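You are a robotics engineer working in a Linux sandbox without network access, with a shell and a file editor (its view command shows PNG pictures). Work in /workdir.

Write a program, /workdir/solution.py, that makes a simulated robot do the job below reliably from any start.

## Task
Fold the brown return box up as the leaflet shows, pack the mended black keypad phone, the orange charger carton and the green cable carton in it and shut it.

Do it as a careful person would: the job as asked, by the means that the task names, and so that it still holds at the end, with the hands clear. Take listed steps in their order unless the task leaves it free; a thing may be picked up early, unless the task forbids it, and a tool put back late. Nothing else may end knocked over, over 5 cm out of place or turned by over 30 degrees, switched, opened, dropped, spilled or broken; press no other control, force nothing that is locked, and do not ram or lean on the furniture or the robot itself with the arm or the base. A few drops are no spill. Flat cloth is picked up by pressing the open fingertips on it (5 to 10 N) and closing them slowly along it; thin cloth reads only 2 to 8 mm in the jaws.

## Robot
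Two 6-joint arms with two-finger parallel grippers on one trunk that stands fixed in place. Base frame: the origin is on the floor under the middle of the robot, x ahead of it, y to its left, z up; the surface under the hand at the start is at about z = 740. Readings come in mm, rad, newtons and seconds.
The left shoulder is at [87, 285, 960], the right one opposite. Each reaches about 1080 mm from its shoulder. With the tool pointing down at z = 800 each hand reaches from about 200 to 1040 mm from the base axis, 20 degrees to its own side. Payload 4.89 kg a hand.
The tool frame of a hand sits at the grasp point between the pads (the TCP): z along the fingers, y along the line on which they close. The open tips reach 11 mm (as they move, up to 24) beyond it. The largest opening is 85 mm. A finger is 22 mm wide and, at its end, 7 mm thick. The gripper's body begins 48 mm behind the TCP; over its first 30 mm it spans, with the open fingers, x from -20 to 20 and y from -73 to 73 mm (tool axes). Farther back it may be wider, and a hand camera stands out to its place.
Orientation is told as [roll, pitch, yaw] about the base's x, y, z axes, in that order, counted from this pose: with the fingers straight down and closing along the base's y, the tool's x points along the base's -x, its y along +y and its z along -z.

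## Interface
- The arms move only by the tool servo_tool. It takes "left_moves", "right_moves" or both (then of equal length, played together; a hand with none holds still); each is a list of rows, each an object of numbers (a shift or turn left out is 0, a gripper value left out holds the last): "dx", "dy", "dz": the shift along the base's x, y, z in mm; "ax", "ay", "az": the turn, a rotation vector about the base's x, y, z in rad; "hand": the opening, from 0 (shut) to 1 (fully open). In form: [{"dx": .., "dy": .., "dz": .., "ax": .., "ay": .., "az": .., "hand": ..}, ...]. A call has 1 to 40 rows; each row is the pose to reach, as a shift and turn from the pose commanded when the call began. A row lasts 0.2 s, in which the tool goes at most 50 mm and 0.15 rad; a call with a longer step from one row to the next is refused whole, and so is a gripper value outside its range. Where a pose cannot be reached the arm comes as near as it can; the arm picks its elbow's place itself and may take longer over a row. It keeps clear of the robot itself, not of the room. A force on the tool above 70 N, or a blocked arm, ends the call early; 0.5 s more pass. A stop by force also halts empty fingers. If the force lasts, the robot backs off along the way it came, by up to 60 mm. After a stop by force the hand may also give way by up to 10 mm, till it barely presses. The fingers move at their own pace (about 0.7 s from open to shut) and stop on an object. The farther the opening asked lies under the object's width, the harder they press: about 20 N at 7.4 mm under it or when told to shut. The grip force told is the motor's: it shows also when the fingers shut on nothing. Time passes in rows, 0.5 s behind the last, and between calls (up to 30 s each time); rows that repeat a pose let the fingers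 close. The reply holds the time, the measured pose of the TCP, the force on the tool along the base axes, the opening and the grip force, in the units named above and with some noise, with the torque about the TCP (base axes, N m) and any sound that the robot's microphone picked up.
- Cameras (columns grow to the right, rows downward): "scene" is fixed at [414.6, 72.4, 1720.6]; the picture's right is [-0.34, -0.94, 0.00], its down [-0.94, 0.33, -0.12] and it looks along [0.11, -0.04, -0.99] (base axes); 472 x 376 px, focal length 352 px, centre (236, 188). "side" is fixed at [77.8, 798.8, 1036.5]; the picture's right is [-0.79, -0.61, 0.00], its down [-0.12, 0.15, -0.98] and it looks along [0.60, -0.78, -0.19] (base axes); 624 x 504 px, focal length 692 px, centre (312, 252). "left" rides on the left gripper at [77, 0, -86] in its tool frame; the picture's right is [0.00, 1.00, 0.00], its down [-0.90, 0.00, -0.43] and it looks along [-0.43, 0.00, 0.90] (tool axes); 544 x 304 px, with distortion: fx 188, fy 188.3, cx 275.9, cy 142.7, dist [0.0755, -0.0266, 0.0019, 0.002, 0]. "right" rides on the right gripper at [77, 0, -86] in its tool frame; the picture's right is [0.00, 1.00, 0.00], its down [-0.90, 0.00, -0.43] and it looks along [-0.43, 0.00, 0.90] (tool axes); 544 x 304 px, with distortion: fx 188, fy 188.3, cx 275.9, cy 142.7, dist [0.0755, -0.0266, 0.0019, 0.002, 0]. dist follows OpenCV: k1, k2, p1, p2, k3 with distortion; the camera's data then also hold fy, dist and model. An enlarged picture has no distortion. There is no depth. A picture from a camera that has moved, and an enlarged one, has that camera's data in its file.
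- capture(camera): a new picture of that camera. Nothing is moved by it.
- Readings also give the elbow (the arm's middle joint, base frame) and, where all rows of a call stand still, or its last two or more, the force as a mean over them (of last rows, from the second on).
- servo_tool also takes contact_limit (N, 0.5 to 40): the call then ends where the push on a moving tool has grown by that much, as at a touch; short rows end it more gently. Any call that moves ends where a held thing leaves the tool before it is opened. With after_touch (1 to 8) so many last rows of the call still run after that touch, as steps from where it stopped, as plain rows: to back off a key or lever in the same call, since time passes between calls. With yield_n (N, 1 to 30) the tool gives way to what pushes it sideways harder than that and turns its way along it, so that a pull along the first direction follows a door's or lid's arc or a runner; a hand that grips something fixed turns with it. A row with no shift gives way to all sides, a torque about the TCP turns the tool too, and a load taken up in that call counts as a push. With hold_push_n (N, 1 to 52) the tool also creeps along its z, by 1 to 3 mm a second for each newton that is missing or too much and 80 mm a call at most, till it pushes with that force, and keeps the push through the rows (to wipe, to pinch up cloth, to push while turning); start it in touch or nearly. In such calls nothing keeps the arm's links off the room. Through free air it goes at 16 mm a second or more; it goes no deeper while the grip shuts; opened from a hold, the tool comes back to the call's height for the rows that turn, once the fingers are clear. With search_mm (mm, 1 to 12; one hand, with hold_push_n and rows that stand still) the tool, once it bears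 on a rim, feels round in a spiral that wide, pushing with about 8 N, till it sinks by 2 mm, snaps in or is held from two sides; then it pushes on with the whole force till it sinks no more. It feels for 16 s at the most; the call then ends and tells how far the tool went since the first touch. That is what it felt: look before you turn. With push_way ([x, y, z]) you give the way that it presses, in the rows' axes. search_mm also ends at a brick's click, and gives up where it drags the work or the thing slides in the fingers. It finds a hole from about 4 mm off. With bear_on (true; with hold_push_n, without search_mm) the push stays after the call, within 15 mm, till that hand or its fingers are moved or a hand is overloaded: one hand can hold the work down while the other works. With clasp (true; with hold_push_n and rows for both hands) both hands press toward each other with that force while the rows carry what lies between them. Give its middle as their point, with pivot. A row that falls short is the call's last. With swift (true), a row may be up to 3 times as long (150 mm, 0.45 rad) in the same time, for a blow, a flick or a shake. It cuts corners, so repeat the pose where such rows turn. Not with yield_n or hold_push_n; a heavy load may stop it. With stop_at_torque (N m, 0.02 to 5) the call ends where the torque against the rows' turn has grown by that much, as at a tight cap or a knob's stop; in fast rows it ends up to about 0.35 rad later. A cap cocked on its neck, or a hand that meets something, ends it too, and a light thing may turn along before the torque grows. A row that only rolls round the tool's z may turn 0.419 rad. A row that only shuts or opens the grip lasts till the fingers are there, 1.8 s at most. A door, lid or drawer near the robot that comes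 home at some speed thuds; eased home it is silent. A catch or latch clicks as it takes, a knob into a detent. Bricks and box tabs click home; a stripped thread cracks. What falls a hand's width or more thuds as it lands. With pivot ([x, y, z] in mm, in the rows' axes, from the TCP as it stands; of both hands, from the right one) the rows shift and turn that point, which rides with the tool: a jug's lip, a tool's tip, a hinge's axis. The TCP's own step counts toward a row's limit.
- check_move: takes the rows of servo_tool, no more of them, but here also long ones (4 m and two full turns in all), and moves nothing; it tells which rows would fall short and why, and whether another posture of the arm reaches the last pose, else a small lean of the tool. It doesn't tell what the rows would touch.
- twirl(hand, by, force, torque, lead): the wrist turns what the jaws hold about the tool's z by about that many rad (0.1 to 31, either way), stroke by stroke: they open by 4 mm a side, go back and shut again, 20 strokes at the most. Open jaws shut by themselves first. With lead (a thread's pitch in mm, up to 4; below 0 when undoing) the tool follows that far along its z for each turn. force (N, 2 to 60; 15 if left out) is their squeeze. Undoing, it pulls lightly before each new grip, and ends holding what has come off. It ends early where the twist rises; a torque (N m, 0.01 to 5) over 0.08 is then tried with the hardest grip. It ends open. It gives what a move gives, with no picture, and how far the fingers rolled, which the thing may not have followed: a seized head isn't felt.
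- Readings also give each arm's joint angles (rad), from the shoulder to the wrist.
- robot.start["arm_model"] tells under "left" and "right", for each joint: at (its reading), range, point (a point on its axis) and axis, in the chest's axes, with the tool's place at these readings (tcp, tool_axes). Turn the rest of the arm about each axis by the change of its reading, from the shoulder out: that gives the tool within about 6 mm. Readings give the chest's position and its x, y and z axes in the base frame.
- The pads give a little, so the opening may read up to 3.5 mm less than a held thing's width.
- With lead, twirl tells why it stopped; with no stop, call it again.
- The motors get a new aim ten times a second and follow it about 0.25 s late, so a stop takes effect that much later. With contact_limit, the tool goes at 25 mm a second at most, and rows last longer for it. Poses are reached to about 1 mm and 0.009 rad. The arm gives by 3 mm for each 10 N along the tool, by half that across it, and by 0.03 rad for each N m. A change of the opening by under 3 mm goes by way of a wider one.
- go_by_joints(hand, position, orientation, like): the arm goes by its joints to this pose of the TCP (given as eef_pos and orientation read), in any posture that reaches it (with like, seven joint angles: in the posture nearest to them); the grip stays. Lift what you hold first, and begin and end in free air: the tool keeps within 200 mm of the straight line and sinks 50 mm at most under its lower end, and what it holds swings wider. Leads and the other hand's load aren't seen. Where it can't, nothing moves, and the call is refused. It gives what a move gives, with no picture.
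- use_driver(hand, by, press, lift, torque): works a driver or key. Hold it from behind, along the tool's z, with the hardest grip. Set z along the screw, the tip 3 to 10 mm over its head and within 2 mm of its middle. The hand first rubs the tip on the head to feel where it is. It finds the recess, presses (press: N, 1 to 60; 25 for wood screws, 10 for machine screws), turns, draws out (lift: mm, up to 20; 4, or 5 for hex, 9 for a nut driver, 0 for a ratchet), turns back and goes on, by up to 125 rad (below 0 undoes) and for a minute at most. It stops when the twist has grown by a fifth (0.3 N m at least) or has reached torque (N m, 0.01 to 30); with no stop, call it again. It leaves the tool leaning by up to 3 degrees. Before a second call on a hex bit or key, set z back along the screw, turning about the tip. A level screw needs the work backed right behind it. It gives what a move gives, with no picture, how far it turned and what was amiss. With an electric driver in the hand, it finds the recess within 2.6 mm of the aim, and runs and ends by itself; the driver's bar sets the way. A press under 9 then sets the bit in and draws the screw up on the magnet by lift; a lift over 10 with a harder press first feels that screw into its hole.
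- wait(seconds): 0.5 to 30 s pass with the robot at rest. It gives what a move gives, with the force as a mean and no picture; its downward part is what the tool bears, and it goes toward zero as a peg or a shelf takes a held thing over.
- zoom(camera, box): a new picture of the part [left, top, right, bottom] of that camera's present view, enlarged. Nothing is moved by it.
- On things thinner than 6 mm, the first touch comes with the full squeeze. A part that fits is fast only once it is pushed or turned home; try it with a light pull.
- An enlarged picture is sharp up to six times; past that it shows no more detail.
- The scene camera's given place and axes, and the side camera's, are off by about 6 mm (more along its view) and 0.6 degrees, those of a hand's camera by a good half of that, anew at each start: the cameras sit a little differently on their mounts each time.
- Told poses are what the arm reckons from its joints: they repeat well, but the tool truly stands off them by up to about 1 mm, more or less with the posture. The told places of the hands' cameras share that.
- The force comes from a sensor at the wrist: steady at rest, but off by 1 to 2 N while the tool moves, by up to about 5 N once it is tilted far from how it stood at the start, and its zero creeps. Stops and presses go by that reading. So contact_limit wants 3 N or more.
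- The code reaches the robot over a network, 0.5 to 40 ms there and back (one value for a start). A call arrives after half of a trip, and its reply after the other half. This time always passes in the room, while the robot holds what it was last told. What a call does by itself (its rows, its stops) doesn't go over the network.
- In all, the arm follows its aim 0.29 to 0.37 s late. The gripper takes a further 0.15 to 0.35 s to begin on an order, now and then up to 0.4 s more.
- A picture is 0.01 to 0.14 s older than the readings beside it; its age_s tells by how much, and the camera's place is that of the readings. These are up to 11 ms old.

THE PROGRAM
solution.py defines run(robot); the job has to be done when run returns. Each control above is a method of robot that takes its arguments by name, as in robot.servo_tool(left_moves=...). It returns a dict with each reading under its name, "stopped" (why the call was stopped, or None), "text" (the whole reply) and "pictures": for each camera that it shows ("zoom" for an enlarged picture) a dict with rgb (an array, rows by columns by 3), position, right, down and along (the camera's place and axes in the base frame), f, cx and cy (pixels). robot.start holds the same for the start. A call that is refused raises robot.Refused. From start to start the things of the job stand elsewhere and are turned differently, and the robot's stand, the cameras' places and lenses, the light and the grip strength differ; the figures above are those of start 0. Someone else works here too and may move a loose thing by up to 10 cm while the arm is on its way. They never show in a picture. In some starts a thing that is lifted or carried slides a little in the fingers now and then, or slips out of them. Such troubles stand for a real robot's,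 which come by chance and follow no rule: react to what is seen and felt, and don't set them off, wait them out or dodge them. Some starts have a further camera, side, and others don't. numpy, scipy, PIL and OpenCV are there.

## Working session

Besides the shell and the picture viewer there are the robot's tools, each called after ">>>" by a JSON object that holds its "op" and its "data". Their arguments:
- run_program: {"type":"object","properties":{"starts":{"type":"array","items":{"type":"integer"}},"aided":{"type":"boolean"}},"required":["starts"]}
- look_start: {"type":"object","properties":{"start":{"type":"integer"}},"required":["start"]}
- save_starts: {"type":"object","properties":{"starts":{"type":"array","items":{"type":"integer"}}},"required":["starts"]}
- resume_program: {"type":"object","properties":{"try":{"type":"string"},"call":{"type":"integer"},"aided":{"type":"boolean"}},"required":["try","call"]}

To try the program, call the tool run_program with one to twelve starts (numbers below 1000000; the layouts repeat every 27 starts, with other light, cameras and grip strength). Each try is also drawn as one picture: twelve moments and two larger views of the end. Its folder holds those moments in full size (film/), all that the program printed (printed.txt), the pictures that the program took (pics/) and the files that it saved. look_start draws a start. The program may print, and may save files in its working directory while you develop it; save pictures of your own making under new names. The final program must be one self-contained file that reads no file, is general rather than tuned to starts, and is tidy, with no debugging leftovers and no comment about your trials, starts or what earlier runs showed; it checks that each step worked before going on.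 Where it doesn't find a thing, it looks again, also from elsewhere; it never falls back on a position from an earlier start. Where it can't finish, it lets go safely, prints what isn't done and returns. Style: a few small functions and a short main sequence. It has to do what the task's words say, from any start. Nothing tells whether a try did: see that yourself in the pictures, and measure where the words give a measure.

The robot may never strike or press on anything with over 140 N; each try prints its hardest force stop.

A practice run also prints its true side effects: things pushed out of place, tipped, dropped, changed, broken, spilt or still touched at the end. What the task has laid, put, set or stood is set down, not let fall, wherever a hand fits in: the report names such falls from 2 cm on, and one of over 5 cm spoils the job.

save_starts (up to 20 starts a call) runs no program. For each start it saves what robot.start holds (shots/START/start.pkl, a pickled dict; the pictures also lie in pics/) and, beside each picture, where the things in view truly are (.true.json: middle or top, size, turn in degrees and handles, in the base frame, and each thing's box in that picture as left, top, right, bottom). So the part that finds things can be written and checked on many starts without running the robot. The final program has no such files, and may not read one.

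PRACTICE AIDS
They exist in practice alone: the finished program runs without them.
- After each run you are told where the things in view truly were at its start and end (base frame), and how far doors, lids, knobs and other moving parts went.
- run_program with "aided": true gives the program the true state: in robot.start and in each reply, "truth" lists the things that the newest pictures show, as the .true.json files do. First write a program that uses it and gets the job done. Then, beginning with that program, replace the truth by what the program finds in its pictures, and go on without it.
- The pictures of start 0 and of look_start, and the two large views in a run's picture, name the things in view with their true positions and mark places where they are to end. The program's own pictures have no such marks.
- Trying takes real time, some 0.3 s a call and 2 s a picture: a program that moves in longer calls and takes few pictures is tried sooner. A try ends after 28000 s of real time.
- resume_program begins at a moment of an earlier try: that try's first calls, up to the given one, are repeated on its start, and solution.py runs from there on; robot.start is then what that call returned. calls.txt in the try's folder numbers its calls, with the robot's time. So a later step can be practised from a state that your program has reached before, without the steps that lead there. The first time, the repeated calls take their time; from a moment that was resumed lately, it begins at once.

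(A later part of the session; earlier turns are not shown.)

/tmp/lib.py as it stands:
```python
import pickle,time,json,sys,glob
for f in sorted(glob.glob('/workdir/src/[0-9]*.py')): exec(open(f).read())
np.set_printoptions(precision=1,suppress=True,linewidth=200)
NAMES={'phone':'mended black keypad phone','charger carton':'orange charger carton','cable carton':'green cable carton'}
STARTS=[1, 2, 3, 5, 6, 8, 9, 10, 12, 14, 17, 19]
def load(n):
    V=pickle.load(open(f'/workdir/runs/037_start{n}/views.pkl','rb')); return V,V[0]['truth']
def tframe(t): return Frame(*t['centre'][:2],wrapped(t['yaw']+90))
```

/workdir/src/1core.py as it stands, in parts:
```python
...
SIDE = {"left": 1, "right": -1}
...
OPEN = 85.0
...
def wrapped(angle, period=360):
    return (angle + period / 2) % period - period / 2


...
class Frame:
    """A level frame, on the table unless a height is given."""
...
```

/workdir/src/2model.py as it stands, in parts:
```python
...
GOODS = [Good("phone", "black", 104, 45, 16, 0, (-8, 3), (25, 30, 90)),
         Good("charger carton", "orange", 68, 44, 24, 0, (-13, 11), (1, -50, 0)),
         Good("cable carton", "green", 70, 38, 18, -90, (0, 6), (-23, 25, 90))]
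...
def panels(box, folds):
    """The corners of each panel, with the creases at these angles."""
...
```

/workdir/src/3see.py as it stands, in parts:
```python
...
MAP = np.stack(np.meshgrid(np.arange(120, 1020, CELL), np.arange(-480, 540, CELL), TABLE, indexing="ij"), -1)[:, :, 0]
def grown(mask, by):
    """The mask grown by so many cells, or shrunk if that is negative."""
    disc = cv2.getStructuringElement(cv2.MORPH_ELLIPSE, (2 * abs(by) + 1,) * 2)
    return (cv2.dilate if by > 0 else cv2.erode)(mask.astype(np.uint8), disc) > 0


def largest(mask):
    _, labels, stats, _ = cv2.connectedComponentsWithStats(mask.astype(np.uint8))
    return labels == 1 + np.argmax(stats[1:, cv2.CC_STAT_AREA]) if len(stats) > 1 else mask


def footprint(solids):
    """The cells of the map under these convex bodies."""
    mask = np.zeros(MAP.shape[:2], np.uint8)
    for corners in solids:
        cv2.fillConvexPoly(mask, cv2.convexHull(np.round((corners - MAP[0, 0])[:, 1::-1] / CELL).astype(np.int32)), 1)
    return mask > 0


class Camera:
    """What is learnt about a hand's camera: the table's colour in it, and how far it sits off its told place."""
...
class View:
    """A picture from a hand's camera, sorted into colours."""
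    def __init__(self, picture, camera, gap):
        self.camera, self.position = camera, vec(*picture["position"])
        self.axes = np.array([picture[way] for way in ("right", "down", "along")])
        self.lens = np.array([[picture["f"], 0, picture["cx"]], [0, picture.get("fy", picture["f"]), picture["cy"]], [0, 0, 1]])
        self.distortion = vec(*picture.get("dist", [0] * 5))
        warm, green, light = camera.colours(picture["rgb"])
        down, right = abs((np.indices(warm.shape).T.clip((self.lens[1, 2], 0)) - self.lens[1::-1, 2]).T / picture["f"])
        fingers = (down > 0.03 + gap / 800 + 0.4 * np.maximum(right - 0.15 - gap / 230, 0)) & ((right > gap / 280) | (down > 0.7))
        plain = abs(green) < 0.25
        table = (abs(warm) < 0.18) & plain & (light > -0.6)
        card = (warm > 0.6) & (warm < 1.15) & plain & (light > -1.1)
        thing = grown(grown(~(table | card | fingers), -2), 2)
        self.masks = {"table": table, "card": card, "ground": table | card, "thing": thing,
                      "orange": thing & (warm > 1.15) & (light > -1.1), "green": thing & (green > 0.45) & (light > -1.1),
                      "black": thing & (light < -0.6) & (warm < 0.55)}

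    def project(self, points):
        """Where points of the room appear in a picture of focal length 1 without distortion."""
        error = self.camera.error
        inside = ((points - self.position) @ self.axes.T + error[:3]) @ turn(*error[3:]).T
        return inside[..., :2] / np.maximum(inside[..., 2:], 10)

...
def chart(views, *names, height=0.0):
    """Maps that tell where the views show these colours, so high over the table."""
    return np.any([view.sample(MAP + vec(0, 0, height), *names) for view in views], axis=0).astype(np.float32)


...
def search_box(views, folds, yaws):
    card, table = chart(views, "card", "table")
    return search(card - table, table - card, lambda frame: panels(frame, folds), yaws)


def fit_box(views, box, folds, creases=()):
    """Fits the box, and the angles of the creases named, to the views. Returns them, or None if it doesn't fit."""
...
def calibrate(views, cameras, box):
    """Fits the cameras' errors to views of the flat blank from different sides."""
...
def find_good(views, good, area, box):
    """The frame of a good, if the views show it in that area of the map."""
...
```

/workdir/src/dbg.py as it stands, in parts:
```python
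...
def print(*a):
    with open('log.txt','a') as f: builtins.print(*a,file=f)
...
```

```bash
cd /workdir; cat dev/mock.py dry.py last.sh mk.sh dev/m1.py dev/m2.py; nproc; free -g
```

```text
"""Offline kinematic stand-in for the robot: reach, joint limits and clearances."""
import pickle, numpy as np, sys
from scipy.spatial.transform import Rotation as Rot
R0=np.diag([-1.,1,-1])
def tip_len(g): return float(np.interp(g,[0,20,40,60,85],[24,23.8,22,18.5,11]))
def seg(a,b,r,n=None):
    a=np.array(a,float); b=np.array(b,float); n=n or max(2,int(np.linalg.norm(b-a)/r*1.2)+1)
    return [[*(a+(b-a)*t),r] for t in np.linspace(0,1,n)]
def hand_spheres(g):
    t=tip_len(g); S=[]; k=g/85
    for s in (-1,1):
        for x in (-7,0,7): S+=seg((x,s*(g/2+4),t-4),(x,s*(g/2+4),t-34),4)
        for x in (-7,7):
            S+=seg((x,s*(g/2+9),t-36),(x,s*(g/2+25.5),t-51),6.5)
            S+=seg((x,s*(g/2+25.5),t-51),(x,s*(55.5+6.6*k),-64-24*k),6.5)
        for x in (-13,0,13): S+=seg((x,s*(g/2+7.5),t-44.5),(x,s*13,-77),6.5)
        S+=seg((0,s*(55.5+6.6*k),-64-24*k),(0,s*30,-84),9)
        S+=seg((0,s*14,-95),(0,s*14,-110),29)
    S+=seg((0,0,-112),(0,0,-190),43)
    S+=[[82,0,-97,21]]+seg((75,0,-105),(40,0,-130),8)+[[-50,0,-125,20]]
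    return np.array(S)
class Arm:
    def __init__(s,m,chest):
        s.idx=[0,1,3,4,5,6]; s.at=np.array(m['at'])[s.idx]; s.rng=np.array(m['range'])[s.idx]
        s.P=np.array(m['point'])[s.idx]+chest; s.A=np.array(m['axis'])[s.idx]; s.A/=np.linalg.norm(s.A,axis=1)[:,None]
        s.tcp=np.array(m['tcp'])+chest; s.R=np.array(m['tool_axes']).T; s.q=s.at.copy()
    def fk(s,q):
        R=np.eye(3); t=np.zeros(3); P=[];A=[]
        for i in range(6):
            p=R@s.P[i]+t; a=R@s.A[i]; P.append(p); A.append(a)
            Q=Rot.from_rotvec(a*(q[i]-s.at[i])).as_matrix(); R=Q@R; t=Q@(t-p)+p
        return R@s.tcp+t,R@s.R,np.array(P),np.array(A)
    def ik(s,p,R):
        q=s.q.copy()
        for _ in range(30):
            x,Q,P,A=s.fk(q); e=np.r_[p-x,300*Rot.from_matrix(R@Q.T).as_rotvec()]
            if np.abs(e).max()<0.05: break
            J=np.r_[np.cross(A,x-P).T,300*A.T]
            q=np.clip(q+np.clip(np.linalg.solve(J.T@J+25*np.eye(6),J.T@e),-.3,.3),*s.rng.T)
        s.q=q; return np.abs(e).max()
    def spheres(s,g):
        x,R,P,A=s.fk(s.q); H=hand_spheres(g); H=np.c_[H[:,:3]@R.T+x,H[:,3]]
        w2=x-R[:,2]*242; z=R[:,2]; a=(P[4]-w2)/np.linalg.norm(P[4]-w2); b=(P[4]-P[3])/np.linalg.norm(P[4]-P[3])
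        L=seg(w2+z*45,w2-z*25,43)+seg(w2,P[4]+a*25,43)+seg(P[4],P[3]-b*20,45)+seg(P[3],P[2],45)+seg(P[2],P[2]+b*130,60)+seg(P[2]+b*135,P[1],58)
        return H,np.array(L)
def gap(A,B):
    D=np.linalg.norm(A[:,None,:3]-B[None,:,:3],axis=2)-A[:,None,3]-B[None,:,3]
    i,j=np.unravel_index(D.argmin(),D.shape); return D[i,j],A[i,:3]
class Refused(Exception): pass
class Mock:
    Refused=Refused
    def __init__(s,n,truth=None,verbose=True):
        s.start=pickle.load(open(f'/workdir/shots/{n}/start.pkl','rb')); s.t=0; s.calls=0; s.verbose=verbose
        if truth: s.start['truth']=truth
        ch=np.array(s.start['chest position']); s.arm={h:Arm(s.start['arm_model'][h],ch) for h in ('left','right')}
        s.cmd={h:(np.array(s.start[h+'_eef_pos']),R0.copy()) for h in s.arm}; s.g={h:85. for h in s.arm}
        s.extra=None; s.tag=''; s.worst=(1e9,'')
    def reply(s,stopped=None):
        r=dict(stopped=stopped,t=s.t,text='',pictures={})
        for h,(p,R) in s.cmd.items():
            r[h+'_eef_pos']=list(p); r[h+'_orientation']=list(Rot.from_matrix(R@R0.T).as_euler('xyz')); r[h+'_contact_force']=[0,0,0]
            r[h+'_wrist_torque']=[0,0,0]; r[h+'_opening']=s.g[h]; r[h+'_grip_force']=0; r[h+'_joint angles']=list(np.insert(s.arm[h].q,2,0))
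        return r
    def servo_tool(s,left_moves=None,right_moves=None,contact_limit=None,swift=False,**kw):
        mv={h:m for h,m in (('left',left_moves),('right',right_moves)) if m}; c0=dict(s.cmd); s.calls+=1
        n=len(next(iter(mv.values()))); assert n<=40 and all(len(m)==n for m in mv.values())
        mg=(1e9,0); low=1e9; err=0; stopped=None; ex=(1e9,'')
        for i in range(n):
            dt=0.2
            for h,m in mv.items():
                r=m[i]; p=c0[h][0]+[r.get(k,0) for k in('dx','dy','dz')]; R=Rot.from_rotvec([r.get(k,0) for k in('ax','ay','az')]).as_matrix()@c0[h][1]
                d=np.linalg.norm(p-s.cmd[h][0]); rv=Rot.from_matrix(R@s.cmd[h][1].T).as_rotvec(); a=np.linalg.norm(rv); k=3 if swift else 1
                roll=d<1e-6 and np.linalg.norm(np.cross(rv,R[:,2]))<1e-6
                if d>50*k+1e-6 or a>(0.419 if roll else 0.15*k)+1e-6: raise Refused(f'step {d} {a}')
                if contact_limit: dt=max(dt,d/25)
                if 'hand' in r: s.g[h]=r['hand']*85
                s.cmd[h]=(p,R); err=max(err,s.arm[h].ik(p,R))
            s.t+=dt
            S={h:s.arm[h].spheres(s.g[h]) for h in s.arm}
            g=gap(np.r_[S['left'][0],S['left'][1]],np.r_[S['right'][0],S['right'][1]])
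            if g[0]<mg[0]: mg=g
            for h in mv:
                A=np.r_[S[h][0],S[h][1]]; big=A[A[:,3]>4.5]; low=min(low,(big[:,2]-big[:,3]).min()-740)
                if s.extra:
                    e=s.extra(A)
                    if e[0]<ex[0]: ex=e
                if contact_limit and (A[:,2]-A[:,3]).min()<740.4 and mv[h][-1].get('dz',0)<-1: stopped='touch'
            if stopped: break
        s.t+=0.5
        if mg[0]<s.worst[0]: s.worst=(mg[0],s.tag)
        lim=min(min((a.q-a.rng[:,0]).min(),(a.rng[:,1]-a.q).min()) for a in s.arm.values())
        flag=(' HANDS' if mg[0]<10 else '')+(' REACH' if err>1 else '')+(' LOW' if low<6 else '')+(' LIMIT' if lim<0.1 else '')+(' THING' if ex[0]<3 else '')
        if s.verbose or flag: print(f'{s.calls:3d} t={s.t:5.1f} {s.tag:22s} {"".join(h[0] for h in mv):2s} n={n:2d} gap={mg[0]:4.0f} low={low:4.0f} lim={lim:.2f} w2={[round(float(a.q[4]),2) for a in s.arm.values()]}'+(f' ex={ex[0]:.0f} {ex[1]}' if s.extra else '')+flag)
        return s.reply(stopped)
    def wait(s,seconds): s.t+=seconds; return s.reply()
    def capture(s,camera): return dict(stopped=None,text='',pictures={camera:s.start['pictures'][camera]})
    def zoom(s,camera,box): return dict(stopped=None,text='',pictures={'zoom':s.start['pictures'][camera]})
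import sys,json,builtins,os
sys.path.insert(0,'/workdir/dev'); os.chdir('/tmp')
from mock import *
n=int(sys.argv[1]); verbose=len(sys.argv)>2 and sys.argv[2]=='v'
truth=json.load(open(f'/workdir/shots/{n}/pics/000_scene.true.json'))['things']
G={}; exec(open('/workdir/solution.py').read().replace('if felt > 0.6 * push','reach = width - push / 2.5\n        if True'),G)
m=Mock(n,truth,verbose); G['run'](m); print('time',round(m.t),'calls',m.calls,'worst gap',m.worst)
#!/bin/bash
d=$(ls -d /workdir/runs/* | sort -V | tail -1); echo $d; cut -c1-${2:-220} $d/log.txt | tail -${1:-60}; tail -5 $d/printed.txt
ls $d/v*.png >/dev/null 2>&1 && python3 /workdir/mont.py /workdir/pics/m.png ${3:-3} ${4:-0.8} $d/v*.png
#!/bin/bash
cd /workdir; cat "$@" > solution.py; python3 -m py_compile solution.py
def run(robot):
    robot=Spy(robot); arms=Arms(robot); box=true_box(robot)
    goal=Frame((560,68,740),0)
    arms.both(lambda s:[box.pose((38,160*s,80))])
    shot(arms,'right',None)
    carry_blank(arms,between(box,goal))
    box=goal
    arms.move({'right':[box.pose((0,-150,95),90)],'left':[box.pose((0,70,100),-90,(0,20),20)]})
    hold_floor(arms,'left',box)
    fold_side(arms,'right',box)
    swap(arms,box,'left')
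    shot(arms,'left',None)
    fold_side(arms,'left',box)
    if 'Mock' not in str(robot._r) and robot.truth['left side']['now']<60: return
    for end in (1,-1): fold_ear(arms,'left',box,end)
    swap(arms,box,'right')
    shot(arms,'right',None)
    for end in (1,-1): fold_ear(arms,'right',box,end)
    arms.go('left',arms.shifted('left',vec(0,0,30)))
    hold_back(arms,'left',box)
    if raise_front(arms,'right',box): tuck_front(arms,'left',box)
    print('real',time.time()-robot.t0)
def run(robot):
    robot,arms,box=resume(robot,0)
    old=Frame((560,68,740),0)
    arms.aim['left']=old.pose((15,-5,-5),-90,(20,15))
    arms.aim['right']=old.pose((-FLOOR_X+37,-42,65),0,(0,-15),touch=(11,0))
    if type(robot._r).__name__=='Mock':
        box=Frame((568,69,740),0); ways={h:[p] for h,p in arms.aim.items()}; arms=Arms(robot); arms.move(ways)
    else: robot.capture(camera='side'); shot(arms,'right',None)
    hand='right'
    at = lambda away, z: box.pose((-FLOOR_X - away, -42, z), 0, (0, -15), touch=(11, 0))
    arms.go(hand, *[at(*spot) for spot in [(-33, 56), (-36, 49), (-44, 47), (-52, 45), (-56,38), (-56, 28), (-54, 20)]], speed=40)
    log(arms, box, f'press', hand)
    hand,other,s='left','right',1
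    at = lambda x, z, gap: box.pose((x, 25 * s, z), -90 * s, (0, 12 * s), gap)
    arms.go(hand, box.pose((15, 5 * s, 60), -90 * s, (20, s * 15)), box.pose((0, 35 * s, 85), -90 * s, (10, s * 20), 65), at(-50, 80, 65))
    log(arms, box, 'holder gone', other)
    arms.go(hand, at(-50, 10, 65), speed=80)
    log(arms, box, 'straddled', hand, other)
    arms.go(hand, at(-50, 9, 35), speed=20)
    log(arms, box, 'gap35', hand, other)
    top = lambda z: box.pose((-50+1.5, -45, z), 0, (0, -15))
    arms.go(other, arms.shifted(other, vec(10, 0, 10)), arms.shifted(other, vec(10, 0, 55)), top(75))
    log(arms, box, 'pusher gone', hand)
    for g in (26,20,16,12,8,1):
        arms.go(hand, at(-50, 8, g), speed=20)
        log(arms, box, f'gap{g}', hand)
    arms.go(hand, at(-50, 8, 11), speed=20)
    log(arms, box, f'loose', hand)
    for z in (54,50,46,42,39):
        arms.go(other, top(z), speed=40)
        log(arms, box, f'top{z}', hand, other)
    print(arms.state['text'])
    arms.go(hand, at(-50, 8, 40), speed=40)
    log(arms, box, 'opened', hand, other)
    arms.move({hand:[at(-50,90,40),box.pose((-50,150,120),-90)],other:[top(90),box.pose((-50,-150,120))]})
    log(arms, box, 'done', hand)
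    shot(arms,'side','done',box.world((-50,0,30)),240)
    shot(arms,'scene','done',box.world((0,0,30)),300)
2
               total        used        free      shared  buff/cache   available
Mem:               3           0           3           0           0           3
Swap:              0           0           0
```

```bash
cd /workdir; cat > /tmp/g4.py <<'E'
exec(open('/tmp/lib.py').read())
import os
def log_fit(box,folds,creases,share): print('   fit',round(share,2),[(c,folds[c]) for c in creases])
C={}
for n in STARTS:
    V,T=load(n); b=T['brown return box']
    cams={h:Camera() for h in SIDE}
    views=[View(v['pic'],cams[v['hand']],OPEN) for v in V[:8]]
    box=search_box(views[:2],{},range(-180,180,4))
    calibrate(views[2:8],list(cams.values()),box)
    box,_=fit_box(views[2:8],box,{})
    print(n,box.origin[:2]-b['centre'][:2],round(wrapped(box.yaw-b['yaw']-90),2),[c.error for c in cams.values()])
    C[n]=dict(err={h:c.error for h,c in cams.items()},box=(*box.origin[:2],box.yaw))
pickle.dump(C,open('/tmp/cal.pkl','wb'))
E
time python3 /tmp/g4.py 2>&1 | grep -v '^   fit'
python3 - <<'E'
import pickle
V=pickle.load(open('/workdir/runs/037_start1/views.pkl','rb'))
for v in V: print(v['tag'],v['hand'],v['pose'][0].round(), v['pose'][2])
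for k,t in V[0]['truth'].items():
    if 'now' not in t: print(k,{a:b for a,b in t.items() if a not in('name',)})
E
```

```text
1 [-1.   0.4] -0.43 [array([-1.9,  0. ,  3.2,  0.2,  0.1, -0.5]), array([-2.1,  2.3,  3.1,  0.1,  0.1, -0.3])]
2 [1.  0.8] 0.5 [array([ 1.6, -2. , -3.6,  0.1,  0.1, -0.2]), array([-0.9, -1.2,  1.4, -0.1, -0.3, -0. ])]
3 [-0.6 -0.2] 0.19 [array([-0.3,  3.3,  1.1,  0. , -0.1, -0.2]), array([-1.3,  1.8, -0.9,  0.2,  0.1,  0.2])]
5 [ 0.1 -0.5] 0.08 [array([-2.1, -0.2,  0.6,  0.2, -0.2, -0.1]), array([ 3.5,  3.9, -5.8, -0.3,  0.1, -0.1])]
6 [-0.4 -0.1] 0.19 [array([-2. ,  1.9, -1.2,  0.1,  0.2, -0.5]), array([-1.6,  1.3,  7.3,  0.2, -0. ,  0.2])]
8 [-0.8  1.2] -0.39 [array([-1.4,  0. , -2.8,  0.1, -0.1, -0.1]), array([-0.8,  1.6, -7.9, -0.1,  0.1, -0. ])]
9 [0.5 0.3] 0.0 [array([-2.1, -2.5,  1. , -0. , -0. ,  0.3]), array([-0.4,  0.9, -5.9,  0.1,  0. ,  0.2])]
10 [-1.1  0.3] -0.23 [array([-1.6,  1.5,  5.2, -0.1, -0. ,  0.2]), array([ -2.3,   0.9, -13.2,  -0.1,  -0.2,   0.3])]
12 [-0.3  0.7] -0.2 [array([-3.9,  2.1, -5.6, -0.2,  0.2, -0.3]), array([ 2. , -1.1, -6.3,  0. ,  0.1, -0.2])]
14 [-0.  -0.5] 0.54 [array([ 1.1, -5.3, -1.1,  0.3,  0.1,  0. ]), array([-3.2, -0.8, -7.1,  0.2,  0. ,  0. ])]
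17 [-0.6  0.1] -0.1 [array([-4.1, -0.3,  8. ,  0.1, -0.4,  0. ]), array([ 0.2,  2.8, -3.4, -0.1,  0.1,  0.4])]
19 [0.9 0.5] 0.46 [array([ 2.1, -0.3,  6.1,  0.1,  0.1,  0.2]), array([-2.8,  1.4, -1.5,  0.2,  0.1,  0. ])]
survey left [ 530.  269. 1131.] 85.0
survey right [ 530. -208. 1131.] 85.0
look left [541. 332. 921.] 85.0
look right [541. 132. 921.] 85.0
y0 left [521. 357. 951.] 85.0
y0 right [521. 108. 951.] 85.0
y60 left [511. 382. 951.] 85.0
y60 right [512.  82. 951.] 85.0
phone right [ 601. -160.  841.] 85.0
charger carton right [642. -42. 840.] 85.0
cable carton right [453. -16. 841.] 85.0
brown return box {'centre': [498.0, 211.0, 741.0], 'size': [193.0, 123.0, 3.0], 'yaw': -64.0, 'tilt': 0, 'foot_top_z': [740.0, 743.0]}
mended black keypad phone {'centre': [606.0, -167.0, 748.0], 'size': [45.0, 104.0, 16.0], 'yaw': 38.0, 'tilt': 0, 'foot_top_z': [740.0, 756.0]}
inside {'top': [499.0, 212.0, 743.0], 'size': [166.0, 86.0], 'yaw': -64.0}
orange charger carton {'centre': [654.0, -47.0, 752.0], 'size': [44.0, 68.0, 24.0], 'yaw': 65.0, 'tilt': 0, 'foot_top_z': [740.0, 764.0]}
green cable carton {'centre': [453.0, -16.0, 749.0], 'size': [38.0, 70.0, 18.0], 'yaw': 1.0, 'tilt': 0, 'foot_top_z': [740.0, 758.0]}
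green bench cloth {'centre': [674.0, -376.0, 765.0], 'corners': [[594.0, -361.0, 755.0], [591.0, -436.0, 745.0], [742.0, -434.0, 752.0], [733.0, -289.0, 760.0]], 'top_z': 808.0, 'own_corners': [[594.0, -361.0, 755.0], [591.0, -436.0, 745.0], [638.0, -419.0, 767.0], [699.0, -266.0, 741.0]], 'lies_open': 0.22}
yellow polishing cloth {'centre': [453.0, -372.0, 760.0], 'corners': [[388.0, -448.0, 741.0], [471.0, -452.0, 741.0], [527.0, -321.0, 741.0], [449.0, -282.0, 752.0]], 'top_z': 808.0, 'own_corners': [[527.0, -321.0, 741.0], [510.0, -414.0, 743.0], [388.0, -448.0, 741.0], [474.0, -309.0, 750.0]], 'lies_open': 0.24}
real	0m29.533s
user	0m39.631s
sys	0m0.499s
```

```bash
cd /workdir; python3 - <<'E'
import re
s=open('src/3see.py').read()
old=s[s.index("        plain = abs(green)"):s.index("    def project")]
new='''        plain = abs(green) < 0.25
        table = (abs(warm) < 0.18) & plain & (light > -0.6)
        card = (warm > 0.6) & (warm < 1.0) & plain & (light > -1.1)
        ground = card | table & (warm < 0.12) & (light > -0.45)
        thing = grown(grown(~(ground | fingers), -2), 2)
        self.masks = {"table": table, "card": card, "ground": ground, "thing": thing,
                      "orange": thing & (warm > 1.05) & (light > -1.1), "green": thing & (green > 0.45) & (light > -1.1),
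                      "black": thing & (light < -0.6) & (warm < 0.55)}

'''
s=s.replace(old,new); open('src/3see.py','w').write(s)
E
cat > /tmp/g5.py <<'E'
exec(open('/tmp/lib.py').read())
C=pickle.load(open('/tmp/cal.pkl','rb'))
def log_good(good,rough,found,own,thing,share):
    t=T[NAMES[good.name]]; print(f'   {good.name:15s}',rough.origin[:2]-t['centre'][:2],found.origin[:2]-t['centre'][:2],f"{wrapped(found.yaw-t['yaw']-90,180):.1f} own {own:.2f} thing {thing:.2f} share {share:.2f}")
ims=[]
for n in STARTS:
    V,T=load(n); cams={h:Camera() for h in SIDE}; box=Frame(*C[n]['box'])
    for h in SIDE: cams[h].error=C[n]['err'][h]
    views=[View(v['pic'],cams[v['hand']],OPEN) for v in V]
    table,=chart(views[:2],'table'); g=largest((grown(table,-1))|footprint(panels(box,{})))&(table>0); P=MAP[g]; lo,hi=P.min(0),P.max(0); print(n,'  table',lo,hi)
    area=((MAP>=lo-30)&(MAP<=hi+30)).all(2)
    row=[]
    for i,good in enumerate(GOODS):
        t=T[NAMES[good.name]]; near=np.linalg.norm(MAP[...,:2]-t['centre'][:2],axis=2)<100
        f=find_good([views[8+i]],good,near,box)
        v=views[8+i]; im=V[8+i]['pic']['rgb'].copy(); raw=im.copy()
        for k,c in (('card',(255,255,0)),('thing',(255,255,255)),('orange',(255,0,0)),('green',(0,255,0)),('black',(255,0,255))): im[v.masks[k]]=im[v.masks[k]]*0.4+np.array(c)*0.6
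        row+= [raw[40:200,196:356],im[40:200,196:356]]
    ims.append(np.hstack(row))
cv2.imwrite('/workdir/pics/m.png',np.hstack([np.vstack(ims[:6]),np.vstack(ims[6:])])[...,::-1])
E
python3 /tmp/g5.py
```

```text
1   table [ 324. -219.  740.] [1017.  369.  740.]
   phone           [-3.  2.] [-0.6  0. ] -0.2 own 0.40 thing 0.92 share 0.75
   charger carton  [-6.  2.] [ 0.  -0.7] 0.5 own 0.26 thing 0.89 share 0.74
   cable carton    [-6. -2.] [-0.6 -0.4] 1.9 own 0.27 thing 0.93 share 0.67
2   table [ 228. -309.  740.] [948. 273. 740.]
   phone           [-2.  1.] [0.3 1.6] 0.8 own 0.41 thing 0.89 share 0.79
   charger carton  [1. 3.] [2.2 0.8] 0.8 own 0.24 thing 0.84 share 0.52
   cable carton    [-4.  0.] [1. 1.] 0.6 own 0.29 thing 0.95 share 0.88
3   table [ 324. -261.  740.] [1017.  324.  740.]
   phone           [-2. -3.] [-0.9 -0.7] 0.6 own 0.51 thing 0.90 share 0.72
   charger carton  [-5. -5.] [0.1 0.3] -0.3 own 0.24 thing 0.86 share 0.68
   cable carton    [-5.  0.] [-0.5 -0.9] -0.3 own 0.27 thing 0.94 share 0.92
5   table [ 375. -309.  740.] [1017.  267.  740.]
   phone           [-2. -1.] [-1.3 -1.2] -0.8 own 0.61 thing 0.93 share 0.84
   charger carton  [-3. -5.] [-0.5  1.2] 0.0 own 0.25 thing 0.87 share 0.64
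   cable carton    [-3.  2.] [-0.1  1.3] -0.3 own 0.30 thing 0.98 share 0.87
6   table [ 276. -213.  740.] [993. 366. 740.]
   phone           [-3. -1.] [-1.1 -1.8] 0.6 own 0.41 thing 0.91 share 0.75
   charger carton  [-7.  0.] [ 0.7 -0.4] 1.3 own 0.27 thing 0.85 share 0.63
   cable carton    [-2. -4.] [-0.9 -1.8] 1.4 own 0.28 thing 0.96 share 0.76
8   table [ 375. -357.  740.] [1017.  222.  740.]
   phone           [0. 3.] [0.6 0.8] 0.3 own 0.55 thing 0.88 share 0.84
   charger carton  [-1.  1.] [-0.6  1.1] -0.9 own 0.23 thing 0.85 share 0.47
   cable carton    [-3. -1.] [-0.1  0.4] 1.1 own 0.28 thing 0.99 share 0.74
9   table [ 180. -261.  740.] [897. 321. 740.]
   phone           [-1.  0.] [1.1 0.2] 0.9 own 0.52 thing 0.94 share 0.50
   charger carton  [-4.  4.] [0.6 1.8] -1.5 own 0.24 thing 0.84 share 0.49
   cable carton    [-3.  3.] [0.4 1. ] 0.0 own 0.28 thing 0.96 share 0.69
10   table [ 225. -162.  740.] [939. 420. 740.]
   phone           [-1.  0.] [ 0.2 -0.7] 0.9 own 0.57 thing 0.90 share 0.74
   charger carton  [-3.  5.] [ 0.6 -1. ] -0.2 own 0.26 thing 0.85 share 0.73
   cable carton    [-5.  3.] [0.1 0.5] 0.5 own 0.27 thing 0.94 share 0.81
12   table [ 327. -360.  740.] [1017.  216.  740.]
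   phone           [0. 3.] [1.6 0.1] -0.1 own 0.43 thing 0.91 share 0.75
   charger carton  [-1. -1.] [-0.1  2.3] -1.5 own 0.22 thing 0.83 share 0.49
   cable carton    [-1. -2.] [-0.6  0.8] -0.0 own 0.29 thing 0.95 share 0.70
14   table [ 228. -261.  740.] [945. 315. 740.]
   phone           [1. 0.] [ 0.6 -2. ] 0.8 own 0.59 thing 0.93 share 0.74
   charger carton  [ 0. -3.] [1.1 0.5] 0.1 own 0.27 thing 0.86 share 0.52
   cable carton    [-3.  3.] [ 0.8 -0.2] -0.7 own 0.31 thing 0.97 share 0.79
17   table [ 324. -210.  740.] [1017.  378.  740.]
   phone           [-2.  4.] [-0.3  0.5] -0.2 own 0.56 thing 0.87 share 0.78
   charger carton  [ 0. -4.] [0.3 1.7] 0.2 own 0.23 thing 0.87 share 0.60
   cable carton    [-4.  0.] [-0.6 -0.5] -0.4 own 0.26 thing 0.95 share 0.80
19   table [ 180. -159.  740.] [894. 417. 740.]
   phone           [-1. -3.] [0.5 0.6] 0.3 own 0.62 thing 0.90 share 0.70
   charger carton  [-2. -2.] [-0.   1.4] 0.3 own 0.22 thing 0.84 share 0.47
   cable carton    [-5. -2.] [-0.2 -0.2] 0.8 own 0.29 thing 0.96 share 0.79
```

View /workdir/pics/m.png

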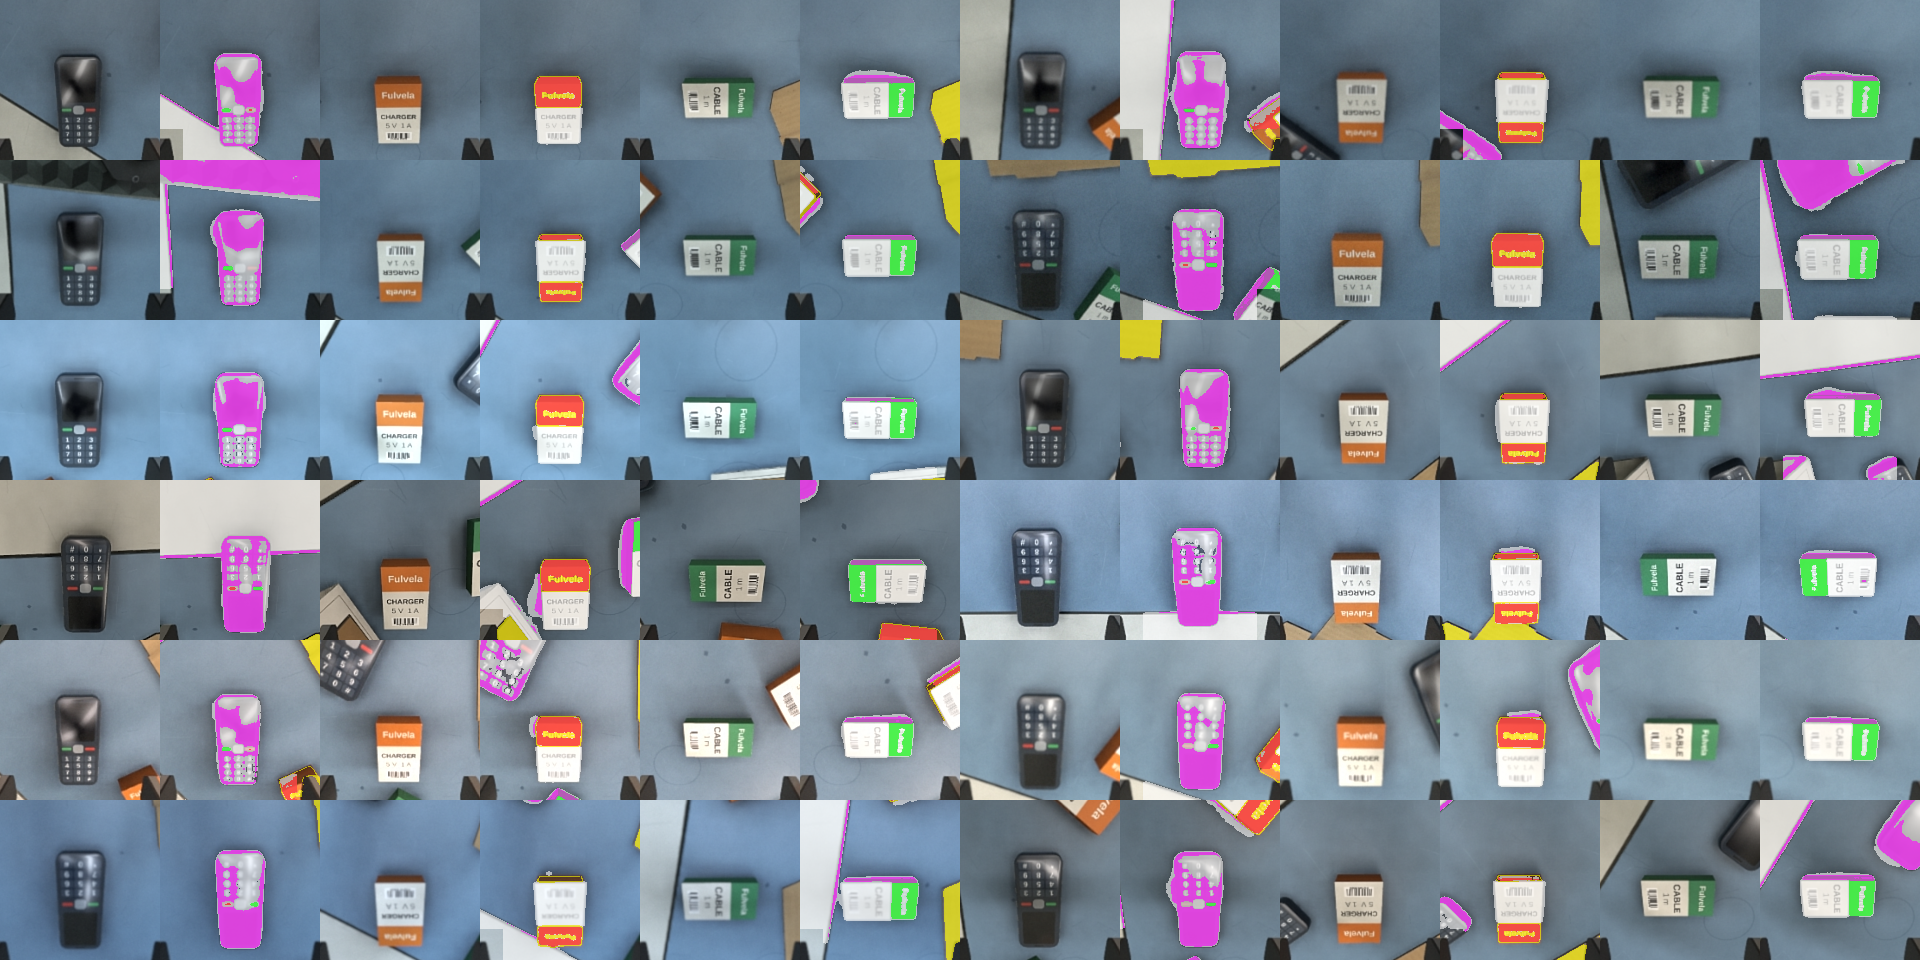

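```bash
cd /workdir; python3 - <<'E'
s=open('src/3see.py').read()
old=s[s.index("        ground = card |"):s.index("        self.masks = {")]
new='''        ground = solid(card | table & (warm < 0.15 + 0.16 * light))
        thing = solid(~(ground | fingers))
'''
s=s.replace(old,new)
s=s.replace('''def largest(mask):''','''def solid(mask):
    """The mask without its thin lines and specks."""
    return grown(grown(mask, -2), 2)


def largest(mask):''')
open('src/3see.py','w').write(s)
E
cat > /tmp/g6.py <<'E'
exec(open('/tmp/lib.py').read())
C=pickle.load(open('/tmp/cal.pkl','rb'))
def log_good(good,rough,found,own,thing,share):
    t=T[NAMES[good.name]]; print(f' | {good.name[:5]}',found.origin[:2]-t['centre'][:2],f"{wrapped(found.yaw-t['yaw']-90,180):.0f} o{own:.2f} t{thing:.2f} s{share:.2f}",end='')
ims=[]
for n in STARTS:
    V,T=load(n); cams={h:Camera() for h in SIDE}; box=Frame(*C[n]['box'])
    for h in SIDE: cams[h].error=C[n]['err'][h]
    views=[View(v['pic'],cams[v['hand']],OPEN) for v in V]
    table,=chart(views[:2],'table'); g=largest((grown(table,-1))|footprint(panels(box,{})))&(table>0); P=MAP[g]; lo,hi=P.min(0),P.max(0); print(n,'  table',lo,hi)
    area=((MAP>=lo-30)&(MAP<=hi+30)).all(2)
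    for i,good in enumerate(GOODS):
        t=T[NAMES[good.name]]; near=np.linalg.norm(MAP[...,:2]-t['centre'][:2],axis=2)<100
        f=find_good([views[8+i]],good,near,box)
    print()
    thing,ground=chart(views[:2],'thing','ground')
    inner=((MAP>=lo)&(MAP<=hi)).all(2)
    leaf=largest(inner&~grown(table,1)&~grown(footprint(panels(box,{})),4)&((thing+ground)>0))
    for good in GOODS: find_good(views[:2],good,area&~leaf,box)
    print()
    m=np.dstack([leaf*255,thing*120+inner*60,table*255]).astype(np.uint8)[::-1,::-1]; ims.append(m)
cv2.imwrite('/workdir/pics/m.png',np.vstack([np.hstack(ims[i:i+4]) for i in (0,4,8)])[...,::-1])
E
python3 /tmp/g6.py
```

```text
1   table [ 324. -219.  740.] [1017.  369.  740.]
 | phone [ 0.2 -0.7] -1 o0.42 t0.96 s0.80 | charg [-3.  -0.5] 2 o0.31 t0.96 s0.56 | cable [-1.2 -0.8] 1 o0.29 t0.98 s0.78
 | phone [-299.1    8.3] -39 o0.68 t0.81 s0.52 | charg [-18.1   0. ] -82 o0.48 t0.96 s0.49 | cable [-1.  0.] -2 o0.33 t1.00 s0.76
2   table [ 228. -309.  740.] [948. 273. 740.]
 | phone [0.9 1.7] 1 o0.41 t0.89 s0.78 | charg [-0.1  2.7] -0 o0.27 t0.99 s0.58 | cable [0.9 1. ] 0 o0.29 t0.95 s0.86
 | phone [-85.7 135.6] 78 o0.77 t0.78 s0.55 | charg [ 2.8 -0.2] 2 o0.26 t1.00 s0.67 | cable [-0.2  0.3] 3 o0.31 t0.99 s0.73
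3   table [ 324. -261.  740.] [1017.  324.  740.]
 | phone [ 0.1 -0.5] 0 o0.50 t0.87 s0.79 | charg [-1.3 -1.7] -1 o0.25 t0.91 s0.71 | cable [-0.5 -1. ] -1 o0.27 t0.94 s0.92
 | phone [-215.4  -38.8] 86 o0.77 t0.78 s0.62 | charg [-15.2  -4.8] 81 o0.36 t0.96 s0.42 | cable [1.2 0.6] -3 o0.27 t0.92 s0.85
5   table [ 375. -309.  740.] [1017.  267.  740.]
 | phone [-1.4 -1.9] -1 o0.62 t0.95 s0.77 | charg [-1.8 -0.5] -0 o0.28 t0.94 s0.60 | cable [0.1 1.3] -1 o0.30 t0.98 s0.81
 | phone [-242.6  103. ] -2 o0.82 t0.84 s0.57 | charg [ 1.5 -1.2] 4 o0.29 t1.00 s0.61 | cable [ 1.7 -0.2] -2 o0.33 t0.98 s0.85
6   table [ 276. -213.  740.] [993. 366. 740.]
 | phone [ 0.4 -2.1] -0 o0.41 t0.89 s0.80 | charg [-1.9 -1.4] 0 o0.29 t0.95 s0.64 | cable [-0.3 -1.2] 1 o0.26 t0.95 s0.88
 | phone [-139.6  -35.8] -56 o0.70 t0.75 s0.52 | charg [-16.2   4.4] 81 o0.44 t0.98 s0.46 | cable [-2.4 -0.4] 3 o0.36 t0.99 s0.66
8   table [ 375. -357.  740.] [1017.  222.  740.]
 | phone [0.7 0.3] -0 o0.57 t0.87 s0.74 | charg [-0.8  2.4] 0 o0.24 t0.99 s0.61 | cable [0.5 0.2] 1 o0.28 t0.99 s0.78
 | phone [-116.5   -9.4] -8 o0.75 t0.75 s0.66 | charg [-2.3  1. ] -6 o0.12 t1.00 s0.52 | cable [0.8 0.7] -0 o0.22 t0.96 s0.71
9   table [ 180. -261.  740.] [897. 321. 740.]
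 | phone [1.9 1.3] 1 o0.49 t0.88 s0.64 | charg [-2.2  3.8] 1 o0.26 t0.98 s0.42 | cable [0.5 1. ] -0 o0.26 t0.95 s0.81
 | phone [-324.3  125. ] 80 o0.72 t0.72 s0.57 | charg [ 11.7 -13.5] -76 o0.38 t0.93 s0.44 | cable [ 0.5 -1.8] -2 o0.20 t0.95 s0.85
10   table [ 225. -162.  740.] [939. 420. 740.]
 | phone [ 0.5 -1.3] 1 o0.58 t0.90 s0.79 | charg [-0.1  1.3] -0 o0.29 t0.94 s0.64 | cable [0.2 0.4] 1 o0.27 t0.97 s0.88
 | phone [-347.9   -8.2] -23 o0.74 t0.75 s0.64 | charg [ 2.3 -2.8] -2 o0.16 t0.87 s0.72 | cable [-0.9  0.7] -0 o0.34 t1.00 s0.72
12   table [ 327. -360.  740.] [1017.  216.  740.]
 | phone [1.2 0.1] 0 o0.45 t0.90 s0.83 | charg [-0.7  0.8] -0 o0.24 t0.95 s0.58 | cable [-0.4  1. ] -1 o0.28 t0.94 s0.84
 | phone [-388.5   29.3] -24 o0.71 t0.75 s0.56 | charg [0.7 1.2] 1 o0.13 t0.99 s0.71 | cable [1.  0.6] 1 o0.29 t0.94 s0.68
14   table [ 228. -261.  740.] [945. 315. 740.]
 | phone [ 0.4 -2.2] 0 o0.59 t0.94 s0.81 | charg [ 1.  -1.6] 1 o0.29 t0.97 s0.60 | cable [ 1.3 -0.7] -0 o0.31 t0.96 s0.89
 | phone [-141.7  365. ] 1 o0.67 t0.75 s0.54 | charg [ 1.8 -1.7] -5 o0.18 t0.88 s0.73 | cable [ 0.2 -1. ] -0 o0.32 t0.99 s0.86
17   table [ 324. -210.  740.] [1017.  378.  740.]
 | phone [0.2 0.2] -0 o0.56 t0.85 s0.73 | charg [-1.  -0.6] -2 o0.26 t0.94 s0.57 | cable [-0.1 -0.7] -0 o0.26 t0.94 s0.88
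 | phone [-151.4  -29.9] -23 o0.80 t0.81 s0.55 | charg [-2.  -0.6] -7 o0.11 t1.00 s0.62 | cable [0.  1.7] -2 o0.31 t0.99 s0.89
19   table [ 180. -159.  740.] [894. 417. 740.]
 | phone [1.2 0.3] 0 o0.62 t0.90 s0.70 | charg [-0.5 -0.5] 1 o0.24 t0.96 s0.49 | cable [0.6 0.2] 1 o0.28 t0.98 s0.84
 | phone [-304.9  -19.8] 88 o0.69 t0.69 s0.56 | charg [ 3.3 -0.6] 1 o0.24 t0.75 s0.70 | cable [-0.1 -1.1] -2 o0.31 t1.00 s0.66
```

View /workdir/pics/m.png

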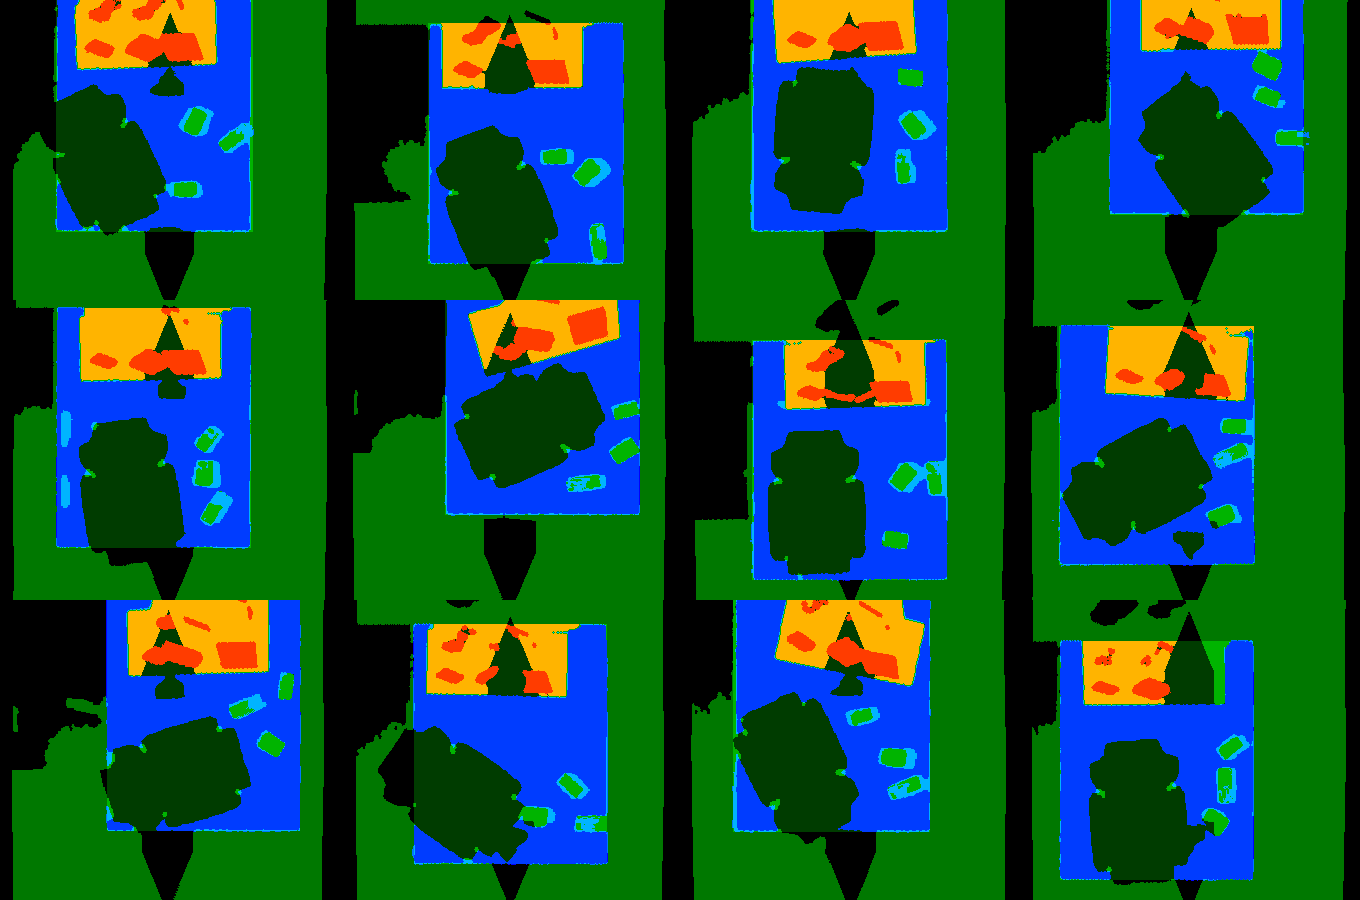

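```bash
cd /workdir; cat > /tmp/g7.py <<'E'
exec(open('/tmp/lib.py').read())
ims=[]
for n in (1,9,19):
    V,T=load(n); cams={h:Camera() for h in SIDE}
    row=[]
    for d in V[:2]:
        v=View(d['pic'],cams[d['hand']],OPEN); im=d['pic']['rgb'].copy()
        blind=~(v.masks['thing']|v.masks['ground']); 
        im[grown(blind,-1)&~grown(blind,-2)]=(255,0,0)
        row.append(im)
    ims.append(np.hstack(row))
cv2.imwrite('/workdir/pics/m.png',cv2.resize(np.vstack(ims)[...,::-1],None,fx=1.4,fy=1.4))
E
python3 /tmp/g7.py
```

```text
(no output)
```

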